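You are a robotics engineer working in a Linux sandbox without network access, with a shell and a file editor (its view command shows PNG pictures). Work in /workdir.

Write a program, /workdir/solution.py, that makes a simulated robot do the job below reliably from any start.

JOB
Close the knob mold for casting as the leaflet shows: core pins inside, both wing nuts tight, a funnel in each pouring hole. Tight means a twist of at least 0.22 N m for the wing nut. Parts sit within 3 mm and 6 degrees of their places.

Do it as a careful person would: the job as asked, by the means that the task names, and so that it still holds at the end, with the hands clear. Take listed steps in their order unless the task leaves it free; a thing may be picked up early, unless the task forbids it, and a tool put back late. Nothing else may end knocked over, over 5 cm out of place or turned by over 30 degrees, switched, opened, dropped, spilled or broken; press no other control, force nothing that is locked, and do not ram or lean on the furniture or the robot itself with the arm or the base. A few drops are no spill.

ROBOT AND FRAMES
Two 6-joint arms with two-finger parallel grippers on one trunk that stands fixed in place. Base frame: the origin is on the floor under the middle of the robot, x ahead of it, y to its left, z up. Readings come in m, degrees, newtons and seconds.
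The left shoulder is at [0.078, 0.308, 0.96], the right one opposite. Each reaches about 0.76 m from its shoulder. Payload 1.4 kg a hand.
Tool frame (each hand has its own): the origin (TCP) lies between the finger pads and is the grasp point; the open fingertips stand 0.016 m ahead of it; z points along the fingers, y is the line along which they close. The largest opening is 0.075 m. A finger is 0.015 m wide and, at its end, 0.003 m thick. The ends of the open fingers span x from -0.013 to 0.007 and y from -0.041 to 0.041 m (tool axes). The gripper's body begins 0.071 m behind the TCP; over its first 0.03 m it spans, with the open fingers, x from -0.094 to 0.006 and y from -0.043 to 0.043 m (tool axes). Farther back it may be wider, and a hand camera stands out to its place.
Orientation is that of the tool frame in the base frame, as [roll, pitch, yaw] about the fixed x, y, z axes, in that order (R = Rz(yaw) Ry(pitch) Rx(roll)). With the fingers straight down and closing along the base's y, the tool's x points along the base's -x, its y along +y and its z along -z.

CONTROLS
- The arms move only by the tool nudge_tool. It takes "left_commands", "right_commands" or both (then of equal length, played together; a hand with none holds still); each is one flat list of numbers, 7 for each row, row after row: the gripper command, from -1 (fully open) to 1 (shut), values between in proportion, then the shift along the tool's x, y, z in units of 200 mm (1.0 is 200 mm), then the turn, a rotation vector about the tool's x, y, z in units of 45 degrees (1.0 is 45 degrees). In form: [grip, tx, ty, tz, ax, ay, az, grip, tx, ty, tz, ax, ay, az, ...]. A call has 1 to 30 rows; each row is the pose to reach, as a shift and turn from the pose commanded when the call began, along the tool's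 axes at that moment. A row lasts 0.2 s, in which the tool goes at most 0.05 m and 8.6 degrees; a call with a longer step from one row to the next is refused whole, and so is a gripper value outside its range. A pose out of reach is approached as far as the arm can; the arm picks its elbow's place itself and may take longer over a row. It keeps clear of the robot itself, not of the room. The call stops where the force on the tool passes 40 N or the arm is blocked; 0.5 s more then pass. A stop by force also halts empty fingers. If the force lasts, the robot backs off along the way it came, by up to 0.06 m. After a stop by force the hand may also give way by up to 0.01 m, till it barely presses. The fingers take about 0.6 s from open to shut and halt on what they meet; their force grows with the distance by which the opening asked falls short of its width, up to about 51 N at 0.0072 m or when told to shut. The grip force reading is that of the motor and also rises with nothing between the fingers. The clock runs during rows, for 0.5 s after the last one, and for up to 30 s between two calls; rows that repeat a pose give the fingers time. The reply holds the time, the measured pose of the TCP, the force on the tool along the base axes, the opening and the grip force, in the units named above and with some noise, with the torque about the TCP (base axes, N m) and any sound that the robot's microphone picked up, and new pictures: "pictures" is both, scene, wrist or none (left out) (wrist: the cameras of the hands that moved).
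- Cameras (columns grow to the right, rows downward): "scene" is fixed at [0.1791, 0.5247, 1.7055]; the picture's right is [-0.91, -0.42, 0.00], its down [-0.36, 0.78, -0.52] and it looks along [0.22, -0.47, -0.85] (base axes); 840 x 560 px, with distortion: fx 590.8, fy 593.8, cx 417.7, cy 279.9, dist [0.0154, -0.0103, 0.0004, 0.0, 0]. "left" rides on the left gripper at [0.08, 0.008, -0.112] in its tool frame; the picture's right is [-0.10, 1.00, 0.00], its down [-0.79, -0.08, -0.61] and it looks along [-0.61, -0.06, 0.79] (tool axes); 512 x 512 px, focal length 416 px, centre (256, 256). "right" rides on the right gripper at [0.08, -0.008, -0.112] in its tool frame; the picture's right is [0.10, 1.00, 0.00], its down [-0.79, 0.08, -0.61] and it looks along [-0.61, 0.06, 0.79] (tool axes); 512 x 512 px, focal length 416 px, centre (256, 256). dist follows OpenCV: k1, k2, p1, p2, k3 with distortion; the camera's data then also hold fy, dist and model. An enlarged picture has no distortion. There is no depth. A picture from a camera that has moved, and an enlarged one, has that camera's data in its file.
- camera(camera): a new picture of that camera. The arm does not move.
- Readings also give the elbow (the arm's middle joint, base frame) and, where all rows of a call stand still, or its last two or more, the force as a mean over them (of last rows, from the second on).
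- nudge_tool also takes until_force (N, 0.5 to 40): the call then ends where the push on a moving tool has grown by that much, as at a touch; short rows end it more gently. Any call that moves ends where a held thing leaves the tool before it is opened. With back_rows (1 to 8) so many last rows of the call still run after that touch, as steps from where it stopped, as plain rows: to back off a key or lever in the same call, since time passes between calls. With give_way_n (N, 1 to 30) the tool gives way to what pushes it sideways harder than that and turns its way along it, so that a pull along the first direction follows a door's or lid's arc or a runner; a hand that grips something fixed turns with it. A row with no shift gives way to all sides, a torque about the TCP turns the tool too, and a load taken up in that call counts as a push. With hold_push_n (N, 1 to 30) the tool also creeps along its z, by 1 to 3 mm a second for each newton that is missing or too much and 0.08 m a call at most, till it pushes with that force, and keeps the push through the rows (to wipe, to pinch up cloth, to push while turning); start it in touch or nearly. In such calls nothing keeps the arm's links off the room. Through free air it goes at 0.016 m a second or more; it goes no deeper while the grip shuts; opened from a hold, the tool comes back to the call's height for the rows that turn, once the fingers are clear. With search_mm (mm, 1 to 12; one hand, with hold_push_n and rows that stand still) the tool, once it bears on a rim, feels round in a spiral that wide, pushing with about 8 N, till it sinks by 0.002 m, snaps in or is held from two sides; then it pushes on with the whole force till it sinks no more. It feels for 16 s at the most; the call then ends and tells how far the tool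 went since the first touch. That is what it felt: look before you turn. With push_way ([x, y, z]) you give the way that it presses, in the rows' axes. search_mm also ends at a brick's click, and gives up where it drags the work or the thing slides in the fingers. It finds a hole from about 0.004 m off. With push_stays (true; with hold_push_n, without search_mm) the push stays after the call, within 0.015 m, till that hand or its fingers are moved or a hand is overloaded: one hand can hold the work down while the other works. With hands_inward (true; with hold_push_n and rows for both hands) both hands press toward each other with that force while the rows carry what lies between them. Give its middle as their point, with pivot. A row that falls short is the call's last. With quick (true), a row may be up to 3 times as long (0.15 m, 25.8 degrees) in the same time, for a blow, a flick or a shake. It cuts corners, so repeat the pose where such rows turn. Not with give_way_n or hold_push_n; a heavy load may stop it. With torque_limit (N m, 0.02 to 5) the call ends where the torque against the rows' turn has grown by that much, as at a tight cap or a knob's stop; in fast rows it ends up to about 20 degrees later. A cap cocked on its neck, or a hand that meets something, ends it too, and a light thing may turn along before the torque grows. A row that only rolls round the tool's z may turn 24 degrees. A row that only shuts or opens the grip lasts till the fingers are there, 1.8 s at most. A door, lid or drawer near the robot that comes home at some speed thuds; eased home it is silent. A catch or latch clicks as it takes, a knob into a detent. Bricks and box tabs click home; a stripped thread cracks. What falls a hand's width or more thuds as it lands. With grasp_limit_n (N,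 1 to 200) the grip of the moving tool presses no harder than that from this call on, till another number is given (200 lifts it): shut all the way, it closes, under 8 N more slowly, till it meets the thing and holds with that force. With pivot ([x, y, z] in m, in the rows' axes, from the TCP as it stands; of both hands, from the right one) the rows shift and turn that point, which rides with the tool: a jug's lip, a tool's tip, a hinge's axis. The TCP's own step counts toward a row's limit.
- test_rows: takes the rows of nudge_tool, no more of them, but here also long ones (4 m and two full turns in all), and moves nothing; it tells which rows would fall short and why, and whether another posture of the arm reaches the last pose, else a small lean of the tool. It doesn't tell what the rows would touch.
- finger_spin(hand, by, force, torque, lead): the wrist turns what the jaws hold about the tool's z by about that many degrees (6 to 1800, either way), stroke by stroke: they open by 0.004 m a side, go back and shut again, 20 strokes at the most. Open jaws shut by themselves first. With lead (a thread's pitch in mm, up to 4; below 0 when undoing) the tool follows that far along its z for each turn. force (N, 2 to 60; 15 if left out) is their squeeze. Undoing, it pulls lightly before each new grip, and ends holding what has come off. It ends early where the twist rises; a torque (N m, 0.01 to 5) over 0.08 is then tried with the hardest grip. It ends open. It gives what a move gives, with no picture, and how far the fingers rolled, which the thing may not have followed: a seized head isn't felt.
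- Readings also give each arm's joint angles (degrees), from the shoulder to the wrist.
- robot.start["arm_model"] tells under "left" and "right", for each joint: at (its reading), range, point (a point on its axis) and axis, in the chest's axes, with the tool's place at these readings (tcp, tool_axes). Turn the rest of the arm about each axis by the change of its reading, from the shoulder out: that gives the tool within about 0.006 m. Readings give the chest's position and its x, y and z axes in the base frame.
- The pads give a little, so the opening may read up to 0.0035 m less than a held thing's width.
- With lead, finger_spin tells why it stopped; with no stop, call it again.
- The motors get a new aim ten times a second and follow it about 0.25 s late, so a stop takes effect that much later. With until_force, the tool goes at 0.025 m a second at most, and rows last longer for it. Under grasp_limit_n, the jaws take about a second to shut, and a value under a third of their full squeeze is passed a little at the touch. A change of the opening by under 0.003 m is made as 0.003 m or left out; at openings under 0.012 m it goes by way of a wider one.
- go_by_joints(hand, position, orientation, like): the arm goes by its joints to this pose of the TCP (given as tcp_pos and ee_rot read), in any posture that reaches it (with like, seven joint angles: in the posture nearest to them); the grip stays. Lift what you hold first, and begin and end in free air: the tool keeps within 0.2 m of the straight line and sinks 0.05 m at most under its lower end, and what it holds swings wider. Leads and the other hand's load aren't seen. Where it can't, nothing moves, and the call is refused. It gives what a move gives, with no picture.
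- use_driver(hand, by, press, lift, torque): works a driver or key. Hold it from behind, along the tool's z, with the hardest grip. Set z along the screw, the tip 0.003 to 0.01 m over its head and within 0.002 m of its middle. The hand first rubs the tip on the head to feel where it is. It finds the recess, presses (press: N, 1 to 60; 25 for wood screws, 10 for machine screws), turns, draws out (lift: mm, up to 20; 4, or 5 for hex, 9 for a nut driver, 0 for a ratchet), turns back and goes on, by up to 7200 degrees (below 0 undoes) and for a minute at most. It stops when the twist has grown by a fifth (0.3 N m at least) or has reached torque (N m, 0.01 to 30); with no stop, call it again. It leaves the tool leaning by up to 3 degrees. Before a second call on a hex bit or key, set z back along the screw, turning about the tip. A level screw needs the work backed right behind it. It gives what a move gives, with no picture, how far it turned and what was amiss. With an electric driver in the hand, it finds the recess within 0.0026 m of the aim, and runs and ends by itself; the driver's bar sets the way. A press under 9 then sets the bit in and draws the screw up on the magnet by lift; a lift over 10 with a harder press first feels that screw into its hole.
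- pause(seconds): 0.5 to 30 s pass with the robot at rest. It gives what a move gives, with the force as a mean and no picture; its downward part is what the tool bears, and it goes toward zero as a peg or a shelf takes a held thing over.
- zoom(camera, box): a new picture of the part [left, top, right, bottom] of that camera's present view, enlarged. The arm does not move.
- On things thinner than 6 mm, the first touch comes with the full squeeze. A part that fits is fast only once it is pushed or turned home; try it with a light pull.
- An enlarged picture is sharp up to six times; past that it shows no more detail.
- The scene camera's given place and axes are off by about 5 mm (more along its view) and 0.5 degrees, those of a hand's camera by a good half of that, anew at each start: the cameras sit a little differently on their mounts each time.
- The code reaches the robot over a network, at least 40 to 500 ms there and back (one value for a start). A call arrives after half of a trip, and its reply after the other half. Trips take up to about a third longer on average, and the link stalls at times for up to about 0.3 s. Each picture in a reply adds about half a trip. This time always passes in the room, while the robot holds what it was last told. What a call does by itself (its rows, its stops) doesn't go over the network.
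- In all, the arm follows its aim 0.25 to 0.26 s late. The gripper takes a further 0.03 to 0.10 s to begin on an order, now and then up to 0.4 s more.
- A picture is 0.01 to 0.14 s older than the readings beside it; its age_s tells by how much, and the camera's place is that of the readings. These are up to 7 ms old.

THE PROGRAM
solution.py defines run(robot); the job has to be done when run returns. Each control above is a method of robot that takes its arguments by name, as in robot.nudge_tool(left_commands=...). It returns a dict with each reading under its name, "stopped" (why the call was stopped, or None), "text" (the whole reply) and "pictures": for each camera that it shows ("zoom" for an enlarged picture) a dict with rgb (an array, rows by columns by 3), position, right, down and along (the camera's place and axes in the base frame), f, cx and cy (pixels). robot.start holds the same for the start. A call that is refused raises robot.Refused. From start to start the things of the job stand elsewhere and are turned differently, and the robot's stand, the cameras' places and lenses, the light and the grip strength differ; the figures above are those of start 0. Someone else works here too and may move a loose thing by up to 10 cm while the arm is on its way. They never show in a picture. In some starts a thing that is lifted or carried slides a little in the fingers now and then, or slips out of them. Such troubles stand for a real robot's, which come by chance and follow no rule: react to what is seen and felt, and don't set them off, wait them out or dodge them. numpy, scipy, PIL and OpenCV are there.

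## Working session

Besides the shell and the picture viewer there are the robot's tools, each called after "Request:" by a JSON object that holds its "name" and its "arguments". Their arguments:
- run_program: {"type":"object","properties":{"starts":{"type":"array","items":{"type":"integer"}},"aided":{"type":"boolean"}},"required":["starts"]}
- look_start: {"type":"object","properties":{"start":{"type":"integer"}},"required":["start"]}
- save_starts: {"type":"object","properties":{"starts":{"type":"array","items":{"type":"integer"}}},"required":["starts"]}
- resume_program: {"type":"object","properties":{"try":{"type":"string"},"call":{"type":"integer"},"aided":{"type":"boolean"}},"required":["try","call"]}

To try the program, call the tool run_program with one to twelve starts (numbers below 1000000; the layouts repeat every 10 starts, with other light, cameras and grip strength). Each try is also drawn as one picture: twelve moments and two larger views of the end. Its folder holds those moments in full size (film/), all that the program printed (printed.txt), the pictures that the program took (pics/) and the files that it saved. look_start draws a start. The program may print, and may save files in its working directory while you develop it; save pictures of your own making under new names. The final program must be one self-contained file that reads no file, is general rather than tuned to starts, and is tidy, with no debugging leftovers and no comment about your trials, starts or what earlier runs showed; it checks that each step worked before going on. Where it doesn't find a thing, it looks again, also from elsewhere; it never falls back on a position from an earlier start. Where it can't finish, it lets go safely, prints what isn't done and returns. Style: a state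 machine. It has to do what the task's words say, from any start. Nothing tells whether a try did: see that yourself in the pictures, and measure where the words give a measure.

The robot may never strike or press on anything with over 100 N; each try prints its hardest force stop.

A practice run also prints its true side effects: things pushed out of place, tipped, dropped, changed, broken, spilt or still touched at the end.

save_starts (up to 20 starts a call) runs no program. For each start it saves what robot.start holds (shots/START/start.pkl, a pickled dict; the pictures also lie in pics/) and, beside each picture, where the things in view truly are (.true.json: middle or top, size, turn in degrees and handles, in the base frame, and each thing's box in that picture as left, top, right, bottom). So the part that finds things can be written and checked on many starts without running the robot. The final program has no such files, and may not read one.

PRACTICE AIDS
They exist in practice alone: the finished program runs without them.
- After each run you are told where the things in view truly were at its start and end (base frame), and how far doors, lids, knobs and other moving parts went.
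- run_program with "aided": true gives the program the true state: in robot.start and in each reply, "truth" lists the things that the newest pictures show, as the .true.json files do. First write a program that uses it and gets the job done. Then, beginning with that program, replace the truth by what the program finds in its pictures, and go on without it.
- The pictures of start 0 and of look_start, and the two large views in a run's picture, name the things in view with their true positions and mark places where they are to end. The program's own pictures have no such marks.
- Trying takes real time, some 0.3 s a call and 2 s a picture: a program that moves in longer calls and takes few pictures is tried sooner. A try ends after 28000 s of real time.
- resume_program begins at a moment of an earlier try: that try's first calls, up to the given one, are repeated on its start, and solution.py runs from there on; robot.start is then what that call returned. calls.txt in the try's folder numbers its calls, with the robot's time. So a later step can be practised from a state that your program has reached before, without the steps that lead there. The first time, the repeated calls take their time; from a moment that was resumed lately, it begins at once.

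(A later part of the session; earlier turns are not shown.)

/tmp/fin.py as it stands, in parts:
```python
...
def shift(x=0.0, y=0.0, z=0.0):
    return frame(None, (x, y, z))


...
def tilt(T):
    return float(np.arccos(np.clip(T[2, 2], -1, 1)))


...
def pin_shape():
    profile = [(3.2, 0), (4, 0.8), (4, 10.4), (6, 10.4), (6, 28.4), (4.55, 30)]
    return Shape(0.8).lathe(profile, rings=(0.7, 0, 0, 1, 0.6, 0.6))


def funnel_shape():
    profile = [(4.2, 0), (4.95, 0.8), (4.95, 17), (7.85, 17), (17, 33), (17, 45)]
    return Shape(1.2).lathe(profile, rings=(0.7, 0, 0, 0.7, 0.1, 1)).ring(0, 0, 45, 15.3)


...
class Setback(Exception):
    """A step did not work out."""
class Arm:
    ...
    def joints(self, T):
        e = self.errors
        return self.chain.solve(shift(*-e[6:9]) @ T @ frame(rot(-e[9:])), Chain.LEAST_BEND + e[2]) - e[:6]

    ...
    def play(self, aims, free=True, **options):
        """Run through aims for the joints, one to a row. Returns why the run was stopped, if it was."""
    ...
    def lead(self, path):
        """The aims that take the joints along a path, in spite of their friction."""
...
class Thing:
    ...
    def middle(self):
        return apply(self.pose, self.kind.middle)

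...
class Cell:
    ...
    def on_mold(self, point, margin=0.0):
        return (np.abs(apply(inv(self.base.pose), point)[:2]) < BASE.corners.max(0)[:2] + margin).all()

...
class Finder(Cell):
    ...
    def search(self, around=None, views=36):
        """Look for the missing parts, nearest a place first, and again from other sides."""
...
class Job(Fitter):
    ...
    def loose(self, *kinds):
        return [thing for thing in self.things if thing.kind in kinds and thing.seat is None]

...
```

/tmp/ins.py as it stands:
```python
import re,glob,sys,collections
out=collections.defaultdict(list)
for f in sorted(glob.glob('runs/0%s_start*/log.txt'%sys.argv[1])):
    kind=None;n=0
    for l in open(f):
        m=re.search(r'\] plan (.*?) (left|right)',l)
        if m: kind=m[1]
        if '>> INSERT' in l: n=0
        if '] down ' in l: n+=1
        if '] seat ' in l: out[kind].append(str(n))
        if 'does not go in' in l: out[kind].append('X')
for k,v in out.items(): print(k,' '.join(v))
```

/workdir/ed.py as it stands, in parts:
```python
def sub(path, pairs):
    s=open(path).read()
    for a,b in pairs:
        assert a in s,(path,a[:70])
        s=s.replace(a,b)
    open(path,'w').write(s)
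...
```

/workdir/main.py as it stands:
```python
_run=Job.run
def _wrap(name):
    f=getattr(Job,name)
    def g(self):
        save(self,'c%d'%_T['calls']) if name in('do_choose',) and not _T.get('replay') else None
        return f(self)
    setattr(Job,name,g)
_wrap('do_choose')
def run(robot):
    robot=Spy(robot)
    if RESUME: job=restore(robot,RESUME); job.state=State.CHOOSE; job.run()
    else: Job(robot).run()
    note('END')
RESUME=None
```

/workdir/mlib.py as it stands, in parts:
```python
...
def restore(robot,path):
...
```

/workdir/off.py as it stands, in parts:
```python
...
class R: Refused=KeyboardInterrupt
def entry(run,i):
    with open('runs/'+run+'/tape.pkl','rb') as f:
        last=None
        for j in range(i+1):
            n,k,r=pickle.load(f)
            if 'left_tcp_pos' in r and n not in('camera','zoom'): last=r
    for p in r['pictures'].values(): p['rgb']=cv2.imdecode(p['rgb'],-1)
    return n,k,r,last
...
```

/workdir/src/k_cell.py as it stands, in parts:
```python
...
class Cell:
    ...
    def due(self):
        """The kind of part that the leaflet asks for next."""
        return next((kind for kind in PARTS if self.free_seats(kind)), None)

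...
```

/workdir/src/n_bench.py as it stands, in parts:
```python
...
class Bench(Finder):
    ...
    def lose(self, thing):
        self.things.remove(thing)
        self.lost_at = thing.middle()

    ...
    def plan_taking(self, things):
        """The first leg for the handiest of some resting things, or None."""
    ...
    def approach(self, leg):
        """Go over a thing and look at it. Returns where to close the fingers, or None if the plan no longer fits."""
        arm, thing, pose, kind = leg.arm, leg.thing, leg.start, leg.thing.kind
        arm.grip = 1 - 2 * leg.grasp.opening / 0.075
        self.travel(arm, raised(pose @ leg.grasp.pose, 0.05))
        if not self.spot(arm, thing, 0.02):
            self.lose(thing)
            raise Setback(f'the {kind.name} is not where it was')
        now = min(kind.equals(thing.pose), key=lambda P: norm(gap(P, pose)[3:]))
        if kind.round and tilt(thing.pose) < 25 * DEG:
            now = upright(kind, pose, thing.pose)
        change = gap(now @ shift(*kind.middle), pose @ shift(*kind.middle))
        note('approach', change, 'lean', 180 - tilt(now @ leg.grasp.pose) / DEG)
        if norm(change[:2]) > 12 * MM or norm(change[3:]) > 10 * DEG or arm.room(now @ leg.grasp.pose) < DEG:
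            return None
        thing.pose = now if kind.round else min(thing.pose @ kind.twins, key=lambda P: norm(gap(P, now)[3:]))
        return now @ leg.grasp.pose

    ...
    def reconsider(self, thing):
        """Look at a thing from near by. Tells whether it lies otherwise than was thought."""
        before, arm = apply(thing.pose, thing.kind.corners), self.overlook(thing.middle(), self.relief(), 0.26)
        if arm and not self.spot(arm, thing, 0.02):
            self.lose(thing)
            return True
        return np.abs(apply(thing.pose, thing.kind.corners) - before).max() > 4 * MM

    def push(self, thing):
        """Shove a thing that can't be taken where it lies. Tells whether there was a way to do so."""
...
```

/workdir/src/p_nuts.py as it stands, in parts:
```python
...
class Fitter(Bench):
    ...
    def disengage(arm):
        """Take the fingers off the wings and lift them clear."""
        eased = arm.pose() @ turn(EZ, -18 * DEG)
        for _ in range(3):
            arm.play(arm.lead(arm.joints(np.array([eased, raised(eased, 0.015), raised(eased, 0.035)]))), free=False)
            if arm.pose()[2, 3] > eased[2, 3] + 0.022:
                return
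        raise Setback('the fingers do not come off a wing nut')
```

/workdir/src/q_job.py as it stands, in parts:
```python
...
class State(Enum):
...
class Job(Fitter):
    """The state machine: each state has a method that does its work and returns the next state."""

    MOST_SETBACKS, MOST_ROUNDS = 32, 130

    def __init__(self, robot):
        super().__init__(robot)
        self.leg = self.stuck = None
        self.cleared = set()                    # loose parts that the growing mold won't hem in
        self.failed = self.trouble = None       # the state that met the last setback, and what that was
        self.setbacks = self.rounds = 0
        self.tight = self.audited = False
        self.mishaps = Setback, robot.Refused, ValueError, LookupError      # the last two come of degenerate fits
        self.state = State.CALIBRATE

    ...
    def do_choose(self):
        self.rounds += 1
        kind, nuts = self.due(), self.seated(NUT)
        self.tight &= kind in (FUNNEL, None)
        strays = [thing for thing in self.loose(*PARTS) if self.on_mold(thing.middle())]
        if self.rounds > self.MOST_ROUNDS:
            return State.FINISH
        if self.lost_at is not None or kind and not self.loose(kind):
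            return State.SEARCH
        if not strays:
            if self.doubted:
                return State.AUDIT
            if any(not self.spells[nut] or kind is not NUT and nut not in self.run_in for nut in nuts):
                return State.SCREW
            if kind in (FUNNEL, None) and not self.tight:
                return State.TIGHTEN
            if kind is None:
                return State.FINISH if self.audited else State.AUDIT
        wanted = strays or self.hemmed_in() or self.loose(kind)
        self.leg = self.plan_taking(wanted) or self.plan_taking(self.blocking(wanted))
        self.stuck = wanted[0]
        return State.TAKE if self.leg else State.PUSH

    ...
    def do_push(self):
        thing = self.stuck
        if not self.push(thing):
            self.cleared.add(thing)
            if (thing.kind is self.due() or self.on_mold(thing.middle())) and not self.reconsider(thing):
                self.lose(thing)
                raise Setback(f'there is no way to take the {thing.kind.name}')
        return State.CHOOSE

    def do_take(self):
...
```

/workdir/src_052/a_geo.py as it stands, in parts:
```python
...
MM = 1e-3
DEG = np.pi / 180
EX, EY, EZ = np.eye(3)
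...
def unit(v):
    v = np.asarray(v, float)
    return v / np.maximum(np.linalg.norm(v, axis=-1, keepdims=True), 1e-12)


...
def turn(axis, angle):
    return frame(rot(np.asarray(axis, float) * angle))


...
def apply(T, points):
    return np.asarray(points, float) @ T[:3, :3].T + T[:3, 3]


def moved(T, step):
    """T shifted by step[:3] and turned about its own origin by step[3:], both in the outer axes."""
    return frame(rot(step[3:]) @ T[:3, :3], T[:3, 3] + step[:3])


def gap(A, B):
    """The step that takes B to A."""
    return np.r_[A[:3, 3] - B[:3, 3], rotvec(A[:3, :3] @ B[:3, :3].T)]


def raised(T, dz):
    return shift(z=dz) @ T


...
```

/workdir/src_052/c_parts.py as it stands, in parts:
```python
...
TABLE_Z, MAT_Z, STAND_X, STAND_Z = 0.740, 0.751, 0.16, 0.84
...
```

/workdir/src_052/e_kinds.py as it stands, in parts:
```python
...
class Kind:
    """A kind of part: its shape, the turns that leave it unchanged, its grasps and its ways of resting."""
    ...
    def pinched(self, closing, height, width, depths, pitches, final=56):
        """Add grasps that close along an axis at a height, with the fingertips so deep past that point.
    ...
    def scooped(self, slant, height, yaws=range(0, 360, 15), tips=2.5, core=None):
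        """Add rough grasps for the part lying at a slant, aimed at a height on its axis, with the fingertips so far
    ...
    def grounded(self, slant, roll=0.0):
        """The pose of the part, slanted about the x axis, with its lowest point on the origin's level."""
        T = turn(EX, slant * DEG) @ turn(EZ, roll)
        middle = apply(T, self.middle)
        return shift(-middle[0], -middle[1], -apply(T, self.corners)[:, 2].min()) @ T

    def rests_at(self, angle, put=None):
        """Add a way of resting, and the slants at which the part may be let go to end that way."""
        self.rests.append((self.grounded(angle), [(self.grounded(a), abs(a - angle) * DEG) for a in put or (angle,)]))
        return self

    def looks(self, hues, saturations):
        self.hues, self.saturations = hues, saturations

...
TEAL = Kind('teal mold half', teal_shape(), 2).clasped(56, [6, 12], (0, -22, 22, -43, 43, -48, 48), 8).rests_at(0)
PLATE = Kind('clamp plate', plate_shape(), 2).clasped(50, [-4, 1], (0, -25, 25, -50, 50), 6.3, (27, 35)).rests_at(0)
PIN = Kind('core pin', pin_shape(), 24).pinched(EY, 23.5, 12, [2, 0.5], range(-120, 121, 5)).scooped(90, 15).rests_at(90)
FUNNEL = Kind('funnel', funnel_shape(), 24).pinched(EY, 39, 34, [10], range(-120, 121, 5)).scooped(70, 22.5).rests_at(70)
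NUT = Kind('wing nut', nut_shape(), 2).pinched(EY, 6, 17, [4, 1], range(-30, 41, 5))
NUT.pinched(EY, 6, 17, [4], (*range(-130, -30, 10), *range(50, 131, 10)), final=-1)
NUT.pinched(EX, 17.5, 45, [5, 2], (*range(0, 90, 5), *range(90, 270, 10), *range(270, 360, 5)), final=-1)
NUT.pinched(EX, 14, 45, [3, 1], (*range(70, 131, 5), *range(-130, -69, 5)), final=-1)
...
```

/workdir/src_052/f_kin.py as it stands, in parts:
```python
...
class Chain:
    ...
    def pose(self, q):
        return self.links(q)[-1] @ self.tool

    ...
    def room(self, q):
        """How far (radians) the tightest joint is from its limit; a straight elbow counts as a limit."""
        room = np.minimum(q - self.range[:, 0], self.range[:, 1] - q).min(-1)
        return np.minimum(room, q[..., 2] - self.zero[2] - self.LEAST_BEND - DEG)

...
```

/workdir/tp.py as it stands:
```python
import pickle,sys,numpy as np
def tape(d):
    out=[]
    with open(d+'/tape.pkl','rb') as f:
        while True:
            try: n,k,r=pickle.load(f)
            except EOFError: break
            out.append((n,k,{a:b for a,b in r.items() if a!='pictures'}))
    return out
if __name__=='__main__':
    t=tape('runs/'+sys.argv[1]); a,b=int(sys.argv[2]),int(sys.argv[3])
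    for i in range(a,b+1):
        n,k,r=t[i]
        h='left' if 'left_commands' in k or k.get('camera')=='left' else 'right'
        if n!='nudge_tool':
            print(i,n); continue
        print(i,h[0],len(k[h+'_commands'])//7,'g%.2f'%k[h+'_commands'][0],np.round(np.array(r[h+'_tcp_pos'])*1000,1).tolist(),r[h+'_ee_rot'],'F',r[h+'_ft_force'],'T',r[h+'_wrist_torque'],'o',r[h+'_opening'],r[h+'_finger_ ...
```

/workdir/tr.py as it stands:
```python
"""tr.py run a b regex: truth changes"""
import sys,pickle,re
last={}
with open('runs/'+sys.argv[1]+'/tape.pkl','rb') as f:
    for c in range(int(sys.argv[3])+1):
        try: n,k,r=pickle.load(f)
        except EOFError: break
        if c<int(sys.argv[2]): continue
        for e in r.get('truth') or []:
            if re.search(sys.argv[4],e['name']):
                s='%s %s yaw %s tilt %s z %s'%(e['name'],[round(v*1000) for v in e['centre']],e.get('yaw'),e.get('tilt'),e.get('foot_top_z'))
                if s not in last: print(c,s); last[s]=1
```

```bash
cd /workdir; python3 - <<'E'
from tp import tape
import numpy as np
t=tape('runs/053_start130')
for i,(n,k,r) in enumerate(t[:560]):
    if n in('camera','zoom') and r.get('truth'):
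        f=[(np.round(np.array(e['centre'])*1000).astype(int).tolist(),e.get('tilt')) for e in r['truth'] if 'funnel' in e['name']]
        if f and i>45: print(i,k['camera'],f)
E
python3 tr.py 053_start133 0 720 'funnel' | cut -c1-80 | head -8; grep -n "nnel" runs/053_start130/log.txt | head -12 | cut -c1-250
```

```text
49 left [([414, -204, 773], 0), ([368, -277, 762], 0)]
51 left [([414, -204, 773], 0), ([368, -277, 762], 0)]
53 left [([414, -204, 773], 0), ([368, -277, 762], 0)]
55 left [([414, -204, 773], 0), ([368, -277, 762], 0)]
57 left [([414, -204, 773], 0), ([368, -277, 762], 0)]
58 left [([414, -204, 773], 0), ([368, -277, 762], 0)]
59 left [([414, -204, 773], 0), ([368, -277, 762], 0)]
60 left [([414, -204, 773], 0), ([368, -277, 762], 0)]
62 left [([414, -204, 773], 0), ([368, -277, 762], 0)]
63 left [([414, -204, 773], 0), ([368, -277, 762], 0)]
66 right [([414, -204, 773], 0), ([368, -277, 762], 0)]
67 right [([414, -204, 773], 0), ([368, -277, 762], 0)]
68 right [([414, -204, 773], 0), ([368, -277, 762], 0)]
69 right [([414, -204, 773], 0), ([368, -277, 762], 0)]
72 left [([414, -204, 773], 0), ([368, -277, 762], 0)]
74 left [([414, -204, 773], 0), ([368, -277, 762], 0)]
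75 left [([414, -204, 773], 0), ([368, -277, 762], 0)]
76 left [([414, -204, 773], 0), ([368, -277, 762], 0)]
80 right [([414, -204, 773], 0), ([368, -277, 762], 0)]
82 right [([414, -204, 773], 0), ([368, -277, 762], 0)]
83 right [([414, -204, 773], 0), ([368, -277, 762], 0)]
85 right [([414, -204, 773], 0), ([368, -277, 762], 0)]
87 right [([414, -204, 773], 0), ([368, -277, 762], 0)]
88 right [([414, -204, 773], 0), ([368, -277, 762], 0)]
91 left [([414, -204, 773], 0), ([368, -277, 762], 0)]
93 left [([414, -204, 773], 0), ([368, -277, 762], 0)]
94 left [([414, -204, 773], 0), ([368, -277, 762], 0)]
96 left [([414, -204, 773], 0), ([368, -277, 762], 0)]
97 left [([414, -204, 773], 0), ([368, -277, 762], 0)]
98 left [([414, -204, 773], 0), ([368, -277, 762], 0)]
100 left [([414, -204, 773], 0), ([368, -277, 762], 0)]
101 left [([414, -204, 773], 0), ([368, -277, 762], 0)]
102 left [([414, -204, 773], 0), ([368, -277, 762], 0)]
103 left [([414, -204, 773], 0), ([368, -277, 762], 0)]
104 left [([414, -204, 773], 0), ([368, -277, 762], 0)]
105 left [([414, -204, 773], 0), ([368, -277, 762], 0)]
110 right [([414, -204, 773], 0), ([368, -277, 762], 0)]
112 right [([414, -204, 773], 0), ([368, -277, 762], 0)]
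113 right [([414, -204, 773], 0), ([368, -277, 762], 0)]
117 left [([414, -204, 773], 0), ([368, -277, 762], 0)]
124 left [([414, -204, 773], 0), ([368, -277, 762], 0)]
127 left [([414, -204, 773], 0), ([368, -277, 762], 0)]
130 left [([414, -204, 773], 0), ([368, -277, 762], 0)]
132 left [([414, -204, 773], 0), ([368, -277, 762], 0)]
134 left [([414, -204, 773], 0), ([368, -277, 762], 0)]
136 left [([414, -204, 773], 0), ([368, -277, 762], 0)]
138 left [([414, -204, 773], 0), ([368, -277, 762], 0)]
144 left [([414, -204, 773], 0), ([368, -277, 762], 0)]
146 left [([414, -204, 773], 0), ([368, -277, 762], 0)]
148 left [([414, -204, 773], 0), ([368, -277, 762], 0)]
154 left [([414, -204, 773], 0), ([368, -277, 762], 0)]
157 left [([414, -204, 773], 0), ([368, -277, 762], 0)]
158 left [([414, -204, 773], 0), ([368, -277, 762], 0)]
160 left [([414, -204, 773], 0), ([368, -277, 762], 0)]
161 left [([414, -204, 773], 0), ([368, -277, 762], 0)]
163 left [([414, -204, 773], 0), ([368, -277, 762], 0)]
164 left [([414, -204, 773], 0), ([368, -277, 762], 0)]
166 left [([414, -204, 773], 0), ([368, -277, 762], 0)]
167 left [([414, -204, 773], 0), ([368, -277, 762], 0)]
173 left [([414, -204, 773], 0), ([368, -277, 762], 0)]
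174 left [([414, -204, 773], 0), ([368, -277, 762], 0)]
176 left [([414, -204, 773], 0), ([368, -277, 762], 0)]
183 left [([414, -204, 773], 0), ([368, -277, 762], 0)]
186 left [([414, -204, 773], 0), ([368, -277, 762], 0)]
187 left [([414, -204, 773], 0), ([368, -277, 762], 0)]
189 left [([414, -204, 773], 0), ([368, -277, 762], 0)]
190 left [([414, -204, 773], 0), ([368, -277, 762], 0)]
192 left [([414, -204, 773], 0), ([368, -277, 762], 0)]
193 left [([414, -204, 773], 0), ([368, -277, 762], 0)]
195 left [([414, -204, 773], 0), ([368, -277, 762], 0)]
196 left [([414, -204, 773], 0), ([368, -277, 762], 0)]
198 left [([414, -204, 773], 0), ([368, -277, 762], 0)]
199 left [([414, -204, 773], 0), ([368, -277, 762], 0)]
201 left [([414, -204, 773], 0), ([368, -277, 762], 0)]
202 left [([414, -204, 773], 0), ([368, -277, 762], 0)]
204 left [([414, -204, 773], 0), ([368, -277, 762], 0)]
205 left [([414, -204, 773], 0), ([368, -277, 762], 0)]
207 left [([414, -204, 773], 0), ([368, -277, 762], 0)]
208 left [([414, -204, 773], 0), ([368, -277, 762], 0)]
210 left [([414, -204, 773], 0), ([368, -277, 762], 0)]
211 left [([414, -204, 773], 0), ([368, -277, 762], 0)]
213 left [([414, -204, 773], 0), ([368, -277, 762], 0)]
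214 left [([414, -204, 773], 0), ([368, -277, 762], 0)]
216 left [([414, -204, 773], 0), ([368, -277, 762], 0)]
217 left [([414, -204, 773], 0), ([368, -277, 762], 0)]
219 left [([414, -204, 773], 0), ([368, -277, 762], 0)]
220 left [([414, -204, 773], 0), ([368, -277, 762], 0)]
222 left [([414, -204, 773], 0), ([368, -277, 762], 0)]
223 left [([414, -204, 773], 0), ([368, -277, 762], 0)]
225 left [([414, -204, 773], 0), ([368, -277, 762], 0)]
226 left [([414, -204, 773], 0), ([368, -277, 762], 0)]
228 left [([414, -204, 773], 0), ([368, -277, 762], 0)]
229 left [([414, -204, 773], 0), ([368, -277, 762], 0)]
231 left [([414, -204, 773], 0), ([368, -277, 762], 0)]
232 left [([414, -204, 773], 0), ([368, -277, 762], 0)]
234 left [([414, -204, 773], 0), ([368, -277, 762], 0)]
235 left [([414, -204, 773], 0), ([368, -277, 762], 0)]
237 left [([414, -204, 773], 0), ([368, -277, 762], 0)]
238 left [([414, -204, 773], 0), ([368, -277, 762], 0)]
240 left [([414, -204, 773], 0), ([368, -277, 762], 0)]
241 left [([414, -204, 773], 0), ([368, -277, 762], 0)]
245 left [([414, -204, 773], 0), ([368, -277, 762], 0)]
246 left [([414, -204, 773], 0), ([368, -277, 762], 0)]
248 left [([414, -204, 773], 0), ([368, -277, 762], 0)]
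249 left [([414, -204, 773], 0), ([368, -277, 762], 0)]
251 left [([414, -204, 773], 0), ([368, -277, 762], 0)]
252 left [([414, -204, 773], 0), ([368, -277, 762], 0)]
254 left [([414, -204, 773], 0), ([368, -277, 762], 0)]
255 left [([414, -204, 773], 0), ([368, -277, 762], 0)]
257 left [([414, -204, 773], 0), ([368, -277, 762], 0)]
258 left [([414, -204, 773], 0), ([368, -277, 762], 0)]
260 left [([414, -204, 773], 0), ([368, -277, 762], 0)]
261 left [([414, -204, 773], 0), ([368, -277, 762], 0)]
263 left [([414, -204, 773], 0), ([368, -277, 762], 0)]
264 left [([414, -204, 773], 0), ([368, -277, 762], 0)]
266 left [([414, -204, 773], 0), ([368, -277, 762], 0)]
267 left [([414, -204, 773], 0), ([368, -277, 762], 0)]
269 left [([414, -204, 773], 0), ([368, -277, 762], 0)]
270 left [([414, -204, 773], 0), ([368, -277, 762], 0)]
272 left [([414, -204, 773], 0), ([368, -277, 762], 0)]
273 left [([414, -204, 773], 0), ([368, -277, 762], 0)]
275 left [([414, -204, 773], 0), ([368, -277, 762], 0)]
276 left [([414, -204, 773], 0), ([368, -277, 762], 0)]
282 left [([414, -204, 773], 0), ([368, -277, 762], 0)]
283 left [([414, -204, 773], 0), ([368, -277, 762], 0)]
285 left [([414, -204, 773], 0), ([368, -277, 762], 0)]
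287 left [([414, -204, 773], 0), ([368, -277, 762], 0)]
294 left [([414, -204, 773], 0), ([368, -277, 762], 0)]
296 left [([414, -204, 773], 0), ([368, -277, 762], 0)]
299 left [([414, -204, 773], 0), ([368, -277, 762], 0)]
302 left [([414, -204, 773], 0), ([368, -277, 762], 0)]
304 left [([414, -204, 773], 0), ([368, -277, 762], 0)]
306 left [([414, -204, 773], 0), ([368, -277, 762], 0)]
308 left [([414, -204, 773], 0), ([368, -277, 762], 0)]
310 left [([414, -204, 773], 0), ([368, -277, 762], 0)]
312 left [([414, -204, 773], 0), ([368, -277, 762], 0)]
314 left [([414, -204, 773], 0), ([368, -277, 762], 0)]
316 left [([414, -204, 773], 0), ([368, -277, 762], 0)]
318 left [([414, -204, 773], 0), ([368, -277, 762], 0)]
320 left [([414, -204, 773], 0), ([368, -277, 762], 0)]
322 left [([414, -204, 773], 0), ([368, -277, 762], 0)]
324 left [([414, -204, 773], 0), ([368, -277, 762], 0)]
326 left [([414, -204, 773], 0), ([368, -277, 762], 0)]
328 left [([414, -204, 773], 0), ([368, -277, 762], 0)]
330 left [([414, -204, 773], 0), ([368, -277, 762], 0)]
332 left [([414, -204, 773], 0), ([368, -277, 762], 0)]
334 left [([414, -204, 773], 0), ([368, -277, 762], 0)]
336 left [([414, -204, 773], 0), ([368, -277, 762], 0)]
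340 left [([414, -204, 773], 0), ([368, -277, 762], 0)]
343 left [([414, -204, 773], 0), ([368, -277, 762], 0)]
345 left [([414, -204, 773], 0), ([368, -277, 762], 0)]
347 left [([414, -204, 773], 0), ([368, -277, 762], 0)]
349 left [([414, -204, 773], 0), ([368, -277, 762], 0)]
351 left [([414, -204, 773], 0), ([368, -277, 762], 0)]
353 left [([414, -204, 773], 0), ([368, -277, 762], 0)]
355 left [([414, -204, 773], 0), ([368, -277, 762], 0)]
357 left [([414, -204, 773], 0), ([368, -277, 762], 0)]
359 left [([414, -204, 773], 0), ([368, -277, 762], 0)]
361 left [([414, -204, 773], 0), ([368, -277, 762], 0)]
363 left [([414, -204, 773], 0), ([368, -277, 762], 0)]
365 left [([414, -204, 773], 0), ([368, -277, 762], 0)]
367 left [([414, -204, 773], 0), ([368, -277, 762], 0)]
369 left [([414, -204, 773], 0), ([368, -277, 762], 0)]
371 left [([414, -204, 773], 0), ([368, -277, 762], 0)]
373 left [([414, -204, 773], 0), ([368, -277, 762], 0)]
375 left [([414, -204, 773], 0), ([368, -277, 762], 0)]
379 left [([414, -204, 773], 0), ([368, -277, 762], 0)]
382 left [([414, -204, 773], 0), ([368, -277, 762], 0)]
384 left [([414, -204, 773], 0), ([368, -277, 762], 0)]
386 left [([414, -204, 773], 0), ([368, -277, 762], 0)]
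388 left [([414, -204, 773], 0), ([368, -277, 762], 0)]
390 left [([414, -204, 773], 0), ([368, -277, 762], 0)]
392 left [([414, -204, 773], 0), ([368, -277, 762], 0)]
394 left [([414, -204, 773], 0), ([368, -277, 762], 0)]
401 left [([414, -204, 773], 0), ([368, -277, 762], 0)]
403 left [([414, -204, 773], 0), ([368, -277, 762], 0)]
406 right [([414, -204, 773], 0), ([368, -277, 762], 0)]
413 right [([414, -204, 773], 0), ([368, -277, 762], 0)]
415 right [([414, -204, 773], 0), ([368, -277, 762], 0)]
423 right [([414, -204, 773], 0), ([368, -277, 762], 0)]
426 right [([414, -204, 773], 0), ([368, -277, 762], 0)]
429 right [([414, -204, 773], 0), ([368, -277, 762], 0)]
431 right [([414, -204, 773], 0), ([368, -277, 762], 0)]
433 right [([414, -204, 773], 0), ([368, -277, 762], 0)]
435 right [([414, -204, 773], 0), ([368, -277, 762], 0)]
442 right [([414, -204, 773], 0), ([368, -277, 762], 0)]
447 left [([414, -204, 773], 0), ([368, -277, 762], 0)]
449 left [([414, -204, 773], 0), ([368, -277, 762], 0)]
457 left [([414, -204, 773], 0), ([368, -277, 762], 0)]
464 left [([414, -204, 773], 0), ([368, -277, 762], 0)]
466 left [([414, -204, 773], 0), ([368, -277, 762], 0)]
472 left [([414, -204, 773], 0), ([368, -277, 762], 0)]
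475 left [([414, -204, 773], 0), ([368, -277, 762], 0)]
476 left [([414, -204, 773], 0), ([368, -277, 762], 0)]
477 left [([414, -204, 773], 0), ([368, -277, 762], 0)]
479 left [([414, -204, 773], 0), ([368, -277, 762], 0)]
480 left [([414, -204, 773], 0), ([368, -277, 762], 0)]
482 left [([414, -204, 773], 0), ([368, -277, 762], 0)]
483 left [([414, -204, 773], 0), ([368, -277, 762], 0)]
485 left [([414, -204, 773], 0), ([368, -277, 762], 0)]
486 left [([414, -204, 773], 0), ([368, -277, 762], 0)]
488 left [([414, -204, 773], 0), ([368, -277, 762], 0)]
489 left [([414, -204, 773], 0), ([368, -277, 762], 0)]
491 left [([414, -204, 773], 0), ([368, -277, 762], 0)]
492 left [([414, -204, 773], 0), ([368, -277, 762], 0)]
494 left [([414, -204, 773], 0), ([368, -277, 762], 0)]
495 left [([414, -204, 773], 0), ([368, -277, 762], 0)]
497 left [([414, -204, 773], 0), ([368, -277, 762], 0)]
498 left [([414, -204, 773], 0), ([368, -277, 762], 0)]
504 left [([414, -204, 773], 0), ([368, -277, 762], 0)]
505 left [([414, -204, 773], 0), ([368, -277, 762], 0)]
507 left [([414, -204, 773], 0), ([368, -277, 762], 0)]
509 left [([414, -204, 773], 0), ([368, -277, 762], 0)]
510 left [([414, -204, 773], 0), ([368, -277, 762], 0)]
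531 left [([414, -204, 773], 0), ([368, -277, 762], 0)]
532 left [([414, -204, 773], 0), ([368, -277, 762], 0)]
534 left [([414, -204, 773], 0), ([368, -277, 762], 0)]
536 left [([414, -204, 773], 0), ([368, -277, 762], 0)]
542 left [([414, -204, 773], 0), ([368, -277, 762], 0)]
549 left [([414, -204, 773], 0), ([368, -277, 762], 0)]
553 right [([487, -178, 773], 180), ([368, -277, 762], 0)]
0 small funnel [472, -176, 773] yaw 168.0 tilt 0 z [0.751, 0.796]
0 small funnel [332, -265, 752] yaw -27.0 tilt 70 z [0.724, 0.779]
621 small funnel [564, -188, 763] yaw 43.0 tilt 69 z [0.734, 0.792]
631 small funnel [563, -188, 763] yaw 48.0 tilt 69 z [0.735, 0.791]
632 small funnel [563, -189, 811] yaw 48.0 tilt 69 z [0.782, 0.839]
633 small funnel [563, -189, 812] yaw 48.0 tilt 69 z [0.783, 0.84]
634 small funnel [425, 108, 888] yaw 145.0 tilt 1 z [0.865, 0.911]
635 small funnel [428, 105, 881] yaw 145.0 tilt 1 z [0.858, 0.904]
51:[68 176s] try funnel 0.963 0.784 34
52:[68 176s] colour funnel 0
54:[68 176s] examine [380.0, -178.0, 751.0] True funnel
59:[88 230s] try funnel 1 1 0.165
60:[88 230s] colour funnel 0
61:[88 230s] examine [365.0, -251.0, 740.0] True funnel
73:[113 283s] found [('half', 372, -21, 768, 0), ('half', 642, 298, 763, 0), ('late', 625, -139, 762, 0), (' nut', 385, 70, 759, 92), (' nut', 552, 192, 759, 92), (' pin', 611, 36, 764, 0), ('nnel', 392, -190, 775, 34), ('nnel', 361, -270, 764, 0), (
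329:[413 695s] found [(' nut', 385, 70, 759, 92), (' nut', 552, 192, 759, 92), ('nnel', 392, -190, 775, 34), ('nnel', 361, -270, 764, 0), ('late', 610, -135, 765, 1)]
645:[1163 1895s] plan funnel right 0.694 True w 0.034 lean put 28.9 part tilt 1.36
647:[1166 1907s] spot funnel 0.296 275 [15.7 -0.3 0.4 14. 15.9 -60.3]
648:[1166 1907s] SETBACK TAKE the funnel is not where it was
652:[1170 1914s] try funnel 0.907 1 180
```

```bash
cd /workdir; awk -F'[][ ]' '$2>=549 && $2<=560' runs/053_start130/log.txt | cut -c1-160 | head -14; python3 tp.py 053_start130 549 555 | cut -c1-170; grep -h "^55[0-3]\b" runs/053_start130/calls.txt | cut -c1-100; python3 tr.py 053_start130 549 556 'nut' | cut -c1-80
```

```text
[549 949s] spot wing nut 0.828 256 [1.3 0.9 3.8 -1.3 -1.6 -3.7]
[549 949s] >> CHOOSE
[549 949s] plan wing nut right 1.36 True w 0.017 lean put 20.3 part tilt 0.606
[549 949s] >> TAKE
[553 965s] spot wing nut 0.842 204 [-1.4 5.9 -6.6 3.2 2.4 1.4]
[553 965s] approach [-0.9 5.3 -6.6 3.2 2.4 1.4] lean 22
[557 970s] straddle True [1.4 0.2 1.2 0.2 -0.2 0.1] [-2.9, -0.6, 4.8]
[558 972s] closed 0.016 50.8 [0.3 -0.2 0.6 0.1 0.1 -0.1]
[560 973s] load 0.761 161 0.854 [0.8 0.2 0.3 0.5 1. 1.4]
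[560 973s] >> INSERT
549 zoom
550 l 30 g-0.57 [330.2, 429.2, 965.8] [175.5, 5.9, -171.0] F [2.8, 0.6, 0.7] T [0.04, 0.05, 0.0] o 0.0585 0.1  
551 l 7 g-0.57 [265.6, 452.1, 972.4] [-178.7, 6.8, -143.5] F [1.7, 1.1, 1.2] T [-0.02, 0.04, -0.04] o 0.0585 0.1  
552 r 27 g0.17 [402.9, -106.6, 821.6] [-179.0, 18.5, -82.3] F [-2.4, -1.6, -0.1] T [-0.07, 0.03, 0.0] o 0.0308 0.0  
553 zoom
554 r 1 g0.17 [405.3, -99.9, 796.4] [180.0, 22.3, -81.1] F [-0.5, 0.5, 1.2] T [-0.09, 0.02, -0.08] o 0.0308 0.0  
555 r 2 g0.17 [407.3, -101.5, 773.9] [-180.0, 22.1, -80.9] F [1.7, 0.6, 1.7] T [-0.02, 0.04, -0.06] o 0.0308 0.0  
550 956.8 s nudge_tool
551 958.9 s nudge_tool
552 965.3 s nudge_tool
553 965.5 s zoom
549 wing nut [407, -101, 762] yaw 100.0 tilt 0 z [0.751, 0.774]
549 wing nut [526, 117, 843] yaw 98.0 tilt 0 z [0.832, 0.855]
```

```bash
cd /workdir; python3 - <<'E'
from tp import tape
import numpy as np
from scipy.spatial.transform import Rotation as Ro
t=tape('runs/053_start130')
r0=t[551][2]; R=Ro.from_euler('xyz',r0['right_ee_rot'],degrees=True).as_matrix(); p=np.array(r0['right_tcp_pos'])
rows=np.array(t[552][1]['right_commands']).reshape(-1,7)
print([ (np.round((p+R@(r[1:4]*0.2))*1000).astype(int).tolist()) for r in rows[10:]])
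E
```

```text
[[362, -359, 909], [371, -345, 903], [379, -330, 897], [387, -315, 891], [394, -298, 885], [400, -281, 878], [406, -263, 872], [410, -245, 865], [413, -226, 859], [415, -206, 852], [416, -186, 845], [415, -166, 839], [414, -145, 832], [411, -124, 825], [406, -103, 818], [406, -103, 818], [406, -103, 818]]
```

```bash
cd /workdir; python3 /tmp/ins.py 53 | cut -c1-150; python3 /tmp/ins.py 52 | cut -c1-150; grep -c slid runs/053_start*/log.txt | tr '\n' ' '
```

```text
pink mold half 2 2 2 1 1 1 1 1 1 1 1 1
core pin 3 1 1 4 3 1 10 2 1 7 5 2 1 1 1 1 1 1 1 1 1 1 1 1
teal mold half 2 1 1 3 10 1 5 1 2 1 1 1
clamp plate 4 1 1 1 1 1 1 1 1 1 1 1
wing nut 1 2 1 5 2 1 1 1 2 1 1 5 3 1 1 1 1 1 1 1 1 1 1 1
funnel 1 1 1 1 1 1 1 4 5 1 2 3 2 1 2 1 2 2 2 1 2 1 1
pink mold half 1 2 1 1 1 3 1 1 2 1
core pin 7 1 10 2 2 2 1 1 1 1 1 1 2 1 1 1 1 1 7 3
teal mold half 5 5 3 1 1 1 1 1 1 X 10
clamp plate 1 1 1 1 2 2 1 1 1 2
wing nut 1 3 1 2 2 X 10 1 1 1 3 3 1 1 1 1 1 1 1 1 1
funnel 3 1 1 2 1 1 1 5 1 1 1 2 1 1 1 1 1 16 1 1
runs/053_start120/log.txt:17 runs/053_start121/log.txt:20 runs/053_start122/log.txt:7 runs/053_start129/log.txt:29 runs/053_start130/log.txt:41 runs/053_start131/log.txt:20 runs/053_start132/log.txt:19 runs/053_start133/log.txt:3 runs/053_start135/log.txt:4 runs/053_start136/log.txt:5 runs/053_start138/log.txt:2 runs/053_start139/log.txt:0 
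```

```bash
cd /workdir; python3 - <<'E'
import re,glob
ok=tot=0
for f in sorted(glob.glob('runs/053_*/log.txt')):
    L=[l for l in open(f) if re.search(r'\] (slid|seen|seat|down|hover) ',l)]
    for i,l in enumerate(L):
        if '] slid' in l:
            nxt=[x for x in L[i+1:i+3] if '] seen' not in x]
            tot+=1; ok+= bool(nxt) and '] seat' in nxt[0]
print(ok,tot)
E
awk -F'[][ ]' '$2>=290 && $2<=395' runs/053_start130/log.txt | grep 'hover\|down\|slid\|seat\|seen' | cut -c1-90 | head -50
```

```text
10 167
[302 524s] hover [-1.4 1.3 4.7 0.5 0.6 1.7]
[304 527s] hover [-0.6 -0.8 8.7 -0.2 0.1 0. ]
[306 530s] hover [0. -0.3 8.7 0.1 -0.4 0. ]
[307 533s] down [2.5 -0.5 3.9 -0.2 -0.4 -0.1] [2.4, 0.2, 4.2]
[308 533s] seen [2.3 0.1 4.2 0.6 -0.6 0.3]
[309 535s] slid [3.5 1.9 5.4 0.4 -0.7 0.4] [1.8, -0.9, 1.8]
[310 535s] seen [2.2 0.2 4.5 0.5 -0.6 0.2]
[311 537s] slid [2.3 0.7 3.4 0.4 -0.5 0.3] [0.6, -0.1, 3.8]
[312 537s] seen [2.3 0.3 4.1 0.7 -0.6 0.3]
[314 540s] hover [1.2 2.2 6.3 -0.9 0.1 0.2]
[315 543s] down [2.3 -0.4 3.8 -0.2 -0.2 0.2] [-2.1, 1.9, 3.5]
[316 543s] seen [2.4 -0. 4.2 -0.1 -0.5 0.2]
[317 545s] slid [2.3 -0.2 4.3 -0.2 -0.5 0.1] [-0.3, 2.0, 3.4]
[318 545s] seen [2.4 -0.1 4.3 -0.2 -0.5 0.2]
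[319 547s] slid [2.3 -0.2 4.3 -0.1 -0.6 0.1] [1.0, 0.9, 3.6]
[320 547s] seen [2.4 -0.1 4.4 -0.1 -0.5 0.2]
[322 550s] hover [-0.1 -0.9 8.4 -0.2 -0. -0. ]
[323 552s] down [2.3 -1. 4. -0.1 -0.4 0.2] [1.7, 0.3, 3.4]
[324 552s] seen [2.3 -0.5 4.2 0.1 -0.5 0.3]
[325 554s] slid [2.2 -1.1 4.4 -0. -0.6 0.1] [2.6, -0.1, 2.4]
[326 554s] seen [2.2 -1.1 4.1 0.1 -0.6 0.2]
[327 556s] slid [2.8 0.5 4. 0.1 -0.6 0.3] [1.1, -0.3, 2.7]
[328 556s] seen [2.2 0.4 4.4 0.2 -0.6 0.2]
[330 559s] hover [1.6 -1.7 10.1 0.1 -0. 0. ]
[331 562s] down [2.2 -0. 4. -0.2 -0.6 0.1] [0.5, -0.3, 2.5]
[332 562s] seen [1.8 0.2 4.3 0.3 -0.6 0.3]
[333 564s] slid [3. 2.2 4.8 0.1 -0.6 0.4] [1.8, -0.6, 2.8]
[334 564s] seen [1.5 5.4 4.8 -0.5 -0.8 0.3]
[335 567s] slid [-0.5 2.3 3.9 0.2 0. 0.2] [-5.0, 2.7, 0.5]
[336 567s] seen [1.4 -0.9 3.8 0.9 0.5 0.3]
[343 578s] hover [-0.9 -2. 8. -0.1 0.5 -0.4]
[345 581s] hover [-0.1 -0.4 8.4 0. -0.2 -0.2]
[346 584s] down [0.9 -0.4 4.2 0.1 -0.2 0.1] [2.4, 0.4, 2.8]
[347 584s] seen [1. 0.5 4.8 -0.5 -0.1 0.1]
[348 586s] slid [0.8 0.1 4.5 -0.4 -0.1 0.2] [2.0, 1.0, 2.0]
[349 586s] seen [1.1 0.2 4.7 -0.6 -0.1 0.6]
[350 588s] slid [1.3 0. 4.8 -0.4 -0.3 0.3] [-0.5, 2.3, 3.4]
[351 588s] seen [1.3 -0. 4.8 -0.6 -0.3 0.3]
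[353 591s] hover [0.1 -1. 9.2 0.1 -0.3 -0.1]
[354 594s] down [2.7 -1.4 5. -0.1 -0.3 0. ] [2.6, 0.8, 3.2]
[355 594s] seen [4.4 -0.3 5.5 0. -1.2 2.4]
[356 596s] slid [5.4 0.8 5.7 0. -1. 0.7] [-4.2, 2.0, -0.5]
[357 596s] seen [3.3 -0.2 6.2 0.2 -1.3 -1.4]
[358 599s] slid [4.5 0. 5.9 0. -0.9 -0. ] [0.5, 0.9, 2.7]
[359 599s] seen [4.2 0.1 6. 0. -1.1 -0.1]
[361 602s] hover [0.7 0. 6.7 -0.3 0.1 0.2]
[362 605s] down [1.6 0.5 4. -0.2 -0.5 0.2] [0.9, 1.4, 3.5]
[363 605s] seen [1.6 0.9 4.5 -0.3 -0.4 0.5]
[364 606s] slid [1.6 0.6 4.8 -0.3 -0.5 0.4] [1.7, 0.2, 3.1]
[365 606s] seen [1.6 0.8 4.6 -0. -0.5 0.4]
```

```bash
cd /workdir; cp -r src src_053; python3 - <<'E'
from ed import *
sub('src/e_kinds.py',[
("""PIN = Kind('core pin', pin_shape(), 24).pinched(EY, 23.5, 12, [2, 0.5], range(-120, 121, 5)).scooped(90, 15).rests_at(90)
FUNNEL = Kind('funnel', funnel_shape(), 24).pinched(EY, 39, 34, [10], range(-120, 121, 5)).scooped(70, 22.5).rests_at(70)
""","""PIN = Kind('core pin', pin_shape(), 24).pinched(EY, 23.5, 12, [2, 0.5], range(-120, 121, 5)).scooped(90, 15).rests_at(90)
FUNNEL = Kind('funnel', funnel_shape(), 24).pinched(EY, 39, 34, [10], range(-120, 121, 5)).scooped(70, 22.5).rests_at(70)
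PIN.upended(4, 8, (90, 110, 130))
FUNNEL.upended(6, 10, (70, 90, 105))
"""),
("""    def looks(self, hues, saturations):""","""    def upended(self, height, width, put):
        \"\"\"Add grasps at the stem of a part that stands on its head, and the slants at which it may then be laid down.\"\"\"
        self.pinched(EY, height, width, [4], range(125, 236, 5), final=-1)
        self.rests.clear()
        self.rests_at(put[0], put)

    def looks(self, hues, saturations):""")])
E
cat > sm_.py <<'E'
from off import *
import time
run='053_start130'
state=1254
n,k,r,last=entry(run,state)
rb=R(); rb.start=dict(last)
job=restore(rb,'runs/%s/state_c%d.pkl'%(run,state))
print(len(FUNNEL.grasps),len(PIN.grasps))
thing=job.loose(FUNNEL)[0]; P=thing.pose
for kind in (FUNNEL,PIN):
  if kind is PIN:
    job.things=[t for t in job.things if t.kind not in (PIN,TEAL,PLATE,NUT,FUNNEL)]; thing=Thing(PIN,np.eye(4)); job.things.append(thing)
  for x,y,slant in ((473,-164,180),(400,-110,180),(640,-100,180),(380,250,180),(400,-110,kind is PIN and 90 or 70),(600,250,kind is PIN and 90 or 70)):
    thing.pose=shift(x*MM,y*MM,MAT_Z)@kind.grounded(slant)
    t=time.time(); print(kind.name,x,y,slant,end=' '); leg=job.plan_taking([thing])
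    if leg: print('      lean take',round(180-tilt(leg.start@leg.grasp.pose)/DEG),'t',round(time.time()-t,1))
    else: print(None)
E
./mk.sh main.py; python3 sm_.py
```

```text
311 388
funnel 473 -164 180   note plan funnel right 12.1 False w 0.01 lean put 40 part tilt 105
      lean take 35 t 6.1
funnel 400 -110 180   note plan funnel right 12.1 False w 0.01 lean put 35 part tilt 105
      lean take 40 t 6.1
funnel 640 -100 180   note plan funnel right 12.1 False w 0.01 lean put 35 part tilt 105
      lean take 40 t 4.9
funnel 380 250 180   note plan funnel left 12.3 False w 0.01 lean put 35 part tilt 105
      lean take 40 t 7.7
funnel 400 -110 70   note plan funnel right 2.11 True w 0.034 lean put 41 part tilt 1.1
      lean take 30 t 0.3
funnel 600 250 70   note plan funnel left 13.6 False w 0.0539 lean put 20 part tilt 70
      lean take 20 t 8.0
core pin 473 -164 180   note plan core pin left 12.8 False w 0.008 lean put 30 part tilt 110
      lean take 40 t 7.2
core pin 400 -110 180   note plan core pin left 12.8 False w 0.008 lean put 35 part tilt 110
      lean take 35 t 6.8
core pin 640 -100 180   note plan core pin right 12.9 False w 0.008 lean put 30 part tilt 110
      lean take 40 t 6.7
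core pin 380 250 180   note plan core pin left 12.8 False w 0.008 lean put 35 part tilt 110
      lean take 35 t 6.8
core pin 400 -110 90   note plan core pin right 4.41 True w 0.012 lean put 45.2 part tilt 1.1
      lean take 45 t 0.3
core pin 600 250 90   note plan core pin left 15.4 False w 0.0276 lean put 20 part tilt 90
      lean take 20 t 7.0
```

```bash
cd /workdir; cp src_053/e_kinds.py src/e_kinds.py; python3 - <<'E'
from ed import *
sub('src/e_kinds.py',[
("""PIN = Kind('core pin', pin_shape(), 24).pinched(EY, 23.5, 12, [2, 0.5], range(-120, 121, 5)).scooped(90, 15).rests_at(90)
FUNNEL = Kind('funnel', funnel_shape(), 24).pinched(EY, 39, 34, [10], range(-120, 121, 5)).scooped(70, 22.5).rests_at(70)
""","""PIN = Kind('core pin', pin_shape(), 24).pinched(EY, 23.5, 12, [2, 0.5], range(-120, 121, 5)).scooped(90, 15)
PIN.pinched(EY, 4, 8, [4], range(130, 231, 5), final=-1).rests_at(90, (90, 110))        # by the stem, if on its head
FUNNEL = Kind('funnel', funnel_shape(), 24).pinched(EY, 39, 34, [10], range(-120, 121, 5)).scooped(70, 22.5)
FUNNEL.pinched(EY, 6, 10, [4], range(130, 231, 5), final=-1).rests_at(70, (70, 100))    # by the spout, if on its rim
""")])
sub('src/n_bench.py',[("        if kind.round and tilt(thing.pose) < 25 * DEG:\n            now = upright","        if kind.round and abs(thing.pose[2, 2]) > 0.9:\n            now = upright")])
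sub('src/q_job.py',[("    MOST_SETBACKS, MOST_ROUNDS = 32, 130","    MOST_SETBACKS, MOST_ROUNDS, MOST_PUSHES = 32, 130, 16"),
("self.setbacks = self.rounds = 0","self.setbacks = self.rounds = self.pushes = 0"),
("""        if self.rounds > self.MOST_ROUNDS:
            return State.FINISH
""","""        if self.rounds > self.MOST_ROUNDS or self.pushes > self.MOST_PUSHES:
            self.trouble = 'the work makes no headway'
            return State.FINISH
"""),
("""        if not self.push(thing):
            self.cleared.add(thing)
            if (thing.kind is self.due() or self.on_mold(thing.middle())) and not self.reconsider(thing):
                self.lose(thing)
                raise Setback(f'there is no way to take the {thing.kind.name}')
        return State.CHOOSE
""","""        if self.push(thing):
            self.pushes += 1
            return State.CHOOSE
        self.cleared.add(thing)
        if (thing.kind is self.due() or self.on_mold(thing.middle())) and not self.reconsider(thing):
            self.lose(thing)
            raise Setback(f'there is no way to take the {thing.kind.name}')
        return State.CHOOSE
""")])
sub('src/p_nuts.py',[("""        \"\"\"Take the fingers off the wings and lift them clear.\"\"\"
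        eased = arm.pose() @ turn(EZ, -18 * DEG)
        for _ in range(3):
            arm.play(arm.lead(arm.joints(np.array([eased, raised(eased, 0.015), raised(eased, 0.035)]))), free=False)
""","""        \"\"\"Take the fingers off the wings and lift them clear, leaning farther outward where the arm needs that.\"\"\"
        eased = arm.pose() @ turn(EZ, -18 * DEG)
        tips = apply(eased, (0, 0, 0.015))
        axis = np.cross(unit((tips - arm.chain.foot) * (1, 1, 0)), EZ)
        clear = np.array([shift(*(tips + 0.035 * EZ)) @ turn(axis, lean * DEG) @ shift(*-tips) @ eased for lean in range(0, 17, 2)])
        clear = clear[np.minimum(arm.room(clear), 3 * DEG).argmax()]
        for _ in range(3):
            arm.play(arm.lead(arm.joints(np.array([eased, moved(eased, 0.43 * gap(clear, eased)), clear]))), free=False)
""")])
E
cat src/f_kin.py | sed -n 1,94p; grep -n "^def moved" -A6 src/a_geo.py;  grep -n "^def gap" -A6 src/a_geo.py
```

```text
# ---------------------------------------------------------------- arm kinematics

class Chain:
    """The six joints of one arm, in radians and in the base frame."""

    USED = [0, 1, 3, 4, 5, 6]
    LEAST_BEND = 22 * DEG       # the arm doesn't follow its aim well with a straighter elbow
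    MOST_SWAY = 58 * DEG        # or with the hand bent farther to the side

    def __init__(self, start, hand):
        model = start['arm_model'][hand]
        chest = frame(np.array(start['chest axes'], float).T, start['chest position'])
        self.at = np.array(model['at'])[self.USED] * DEG
        self.range = np.array(model['range'])[self.USED] * DEG
        self.points = apply(chest, np.array(model['point'])[self.USED])
        self.axes = unit(np.array(model['axis'])[self.USED] @ chest[:3, :3].T)
        self.twists = np.zeros((6, 4, 4))
        self.twists[:, :3, :3] = np.cross(np.eye(3), self.axes[:, None])
        self.twists[:, :3, 3] = np.cross(self.points, self.axes)
        U, _, V = np.linalg.svd(np.array(model['tool_axes'], float).T)
        self.tool = chest @ frame(U @ V, model['tcp'])
        foot, shoulder, elbow, wrist = self.points[:4]
        self.foot = np.array([foot[0], foot[1], shoulder[2]])
        self.lead = norm((shoulder - foot)[:2])
        self.upper, self.fore = norm(elbow - shoulder), norm(wrist - elbow)
        cross = self.points[4] + self.axes[4] * np.dot(self.points[5] - self.points[4], self.axes[4])
        self.neck = norm(cross - wrist)
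        self.cross = apply(inv(self.tool), cross)
        self.signs = np.array([np.sign(self.axes[0][2]), 1, 1, 1, 0, -np.sign(self.axes[5] @ self.tool[:3, 2])])
        self.signs[4] = np.sign(self.axes[4] @ np.cross(self.tool[:3, 2], self.axes[3]))
        self.zero = np.zeros(6)
        self.zero = wrap(self.at - self.solve(self.tool))
        self.range[4] = np.clip(self.range[4], self.zero[4] - self.MOST_SWAY, self.zero[4] + self.MOST_SWAY)
        self.limits = self.range.T + ((4 * DEG,), (-4 * DEG,))
        self.limits[0, 2] = self.zero[2] + self.LEAST_BEND

    def links(self, q):
        """How each joint's link has moved from where the model has it."""
        angle = (q - self.at)[..., None, None]
        turns = np.eye(4) + np.sin(angle) * self.twists + (1 - np.cos(angle)) * (self.twists @ self.twists)
        return list(accumulate(np.moveaxis(turns, -3, 0), np.matmul))

    def pose(self, q):
        return self.links(q)[-1] @ self.tool

    def solve(self, T, least_bend=0.0):
        """Joint angles (elbow up) for tool poses; toward a pose out of reach the elbow keeps a least bend."""
        x, z = T[..., :3, 0], T[..., :3, 2]
        cross = T[..., :3, :3] @ self.cross + T[..., :3, 3] - self.foot
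        bearing = np.arctan2(cross[..., 1], cross[..., 0])
        out = np.stack([np.cos(bearing), np.sin(bearing), 0 * bearing], -1)
        side = np.cross(EZ, out)
        lean = np.arcsin(np.clip((z * side).sum(-1), -1, 1))
        dip = np.arctan2((z * out).sum(-1), z[..., 2]) % (2 * np.pi)
        r = (cross * out).sum(-1) - self.neck * np.sin(dip) - self.lead
        h = cross[..., 2] - self.neck * np.cos(dip)
        fold = (r * r + h * h - self.upper ** 2 - self.fore ** 2) / (2 * self.upper * self.fore)
        bend = np.arccos(np.clip(fold, -1, np.cos(least_bend)))
        lift = np.arctan2(r, h) - np.arctan2(self.fore * np.sin(bend), self.upper + self.fore * np.cos(bend))
        back = unit(np.cross(side, z))
        roll = np.arctan2((np.cross(x, back) * z).sum(-1), (x * back).sum(-1))
        return np.stack([bearing, lift, bend, dip - lift - bend, lean, roll], -1) * self.signs + self.zero

    def room(self, q):
        """How far (radians) the tightest joint is from its limit; a straight elbow counts as a limit."""
        room = np.minimum(q - self.range[:, 0], self.range[:, 1] - q).min(-1)
        return np.minimum(room, q[..., 2] - self.zero[2] - self.LEAST_BEND - DEG)

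    def clearance(self, q, T):
        """How far the hand's camera, heel and tips stay from the middle line of the arm's own foot and upper arm."""
        bearing, lift = np.moveaxis(((q - self.zero) * self.signs)[..., :2], -1, 0)
        upper = np.stack([np.sin(lift) * np.cos(bearing), np.sin(lift) * np.sin(bearing), np.cos(lift)], -1)
        gaps = []
        for point in ((0.08, 0, -0.112), (-0.08, 0, -0.085), (0, 0, 0)):
            p = T[..., :3, :3] @ point + T[..., :3, 3] - self.foot
            for way, length in ((upper, self.upper), (-EZ, 0.1)):
                along = np.clip((p * way).sum(-1, keepdims=True), 0, length)
                gaps.append(np.linalg.norm(p - along * way, axis=-1))
        return np.min(gaps, axis=0)

    def headroom(self, q, opening):
        """How far the fingers and the gripper's body stay from the zone that the robot keeps clear round its stand."""
        points = [(x * MM, side * (opening / 2 + thick * MM), z * MM, 1)
                  for z, *ends, thick in FINGER_CUTS for x in ends for side in (-1, 1)]
        world = points @ np.swapaxes(self.pose(q), -1, -2)
        return np.maximum(world[..., 0] - STAND_X - 10 * MM, world[..., 2] - STAND_Z - 28 * MM).min(-1)

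    def jacobian(self, q):
        links = np.array(self.links(q))
        T, axes = links[-1] @ self.tool, np.einsum('nij,nj->ni', links[:, :3, :3], self.axes)
        points = np.einsum('nij,nj->ni', links[:, :3, :3], self.points) + links[:, :3, 3]
        return np.vstack([np.cross(axes, T[:3, 3] - points).T, axes.T])
61:def moved(T, step):
62-    """T shifted by step[:3] and turned about its own origin by step[3:], both in the outer axes."""
63-    return frame(rot(step[3:]) @ T[:3, :3], T[:3, 3] + step[:3])
64-
65-
66-def gap(A, B):
67-    """The step that takes B to A."""
66:def gap(A, B):
67-    """The step that takes B to A."""
68-    return np.r_[A[:3, 3] - B[:3, 3], rotvec(A[:3, :3] @ B[:3, :3].T)]
69-
70-
71-def raised(T, dz):
72-    return shift(z=dz) @ T
```

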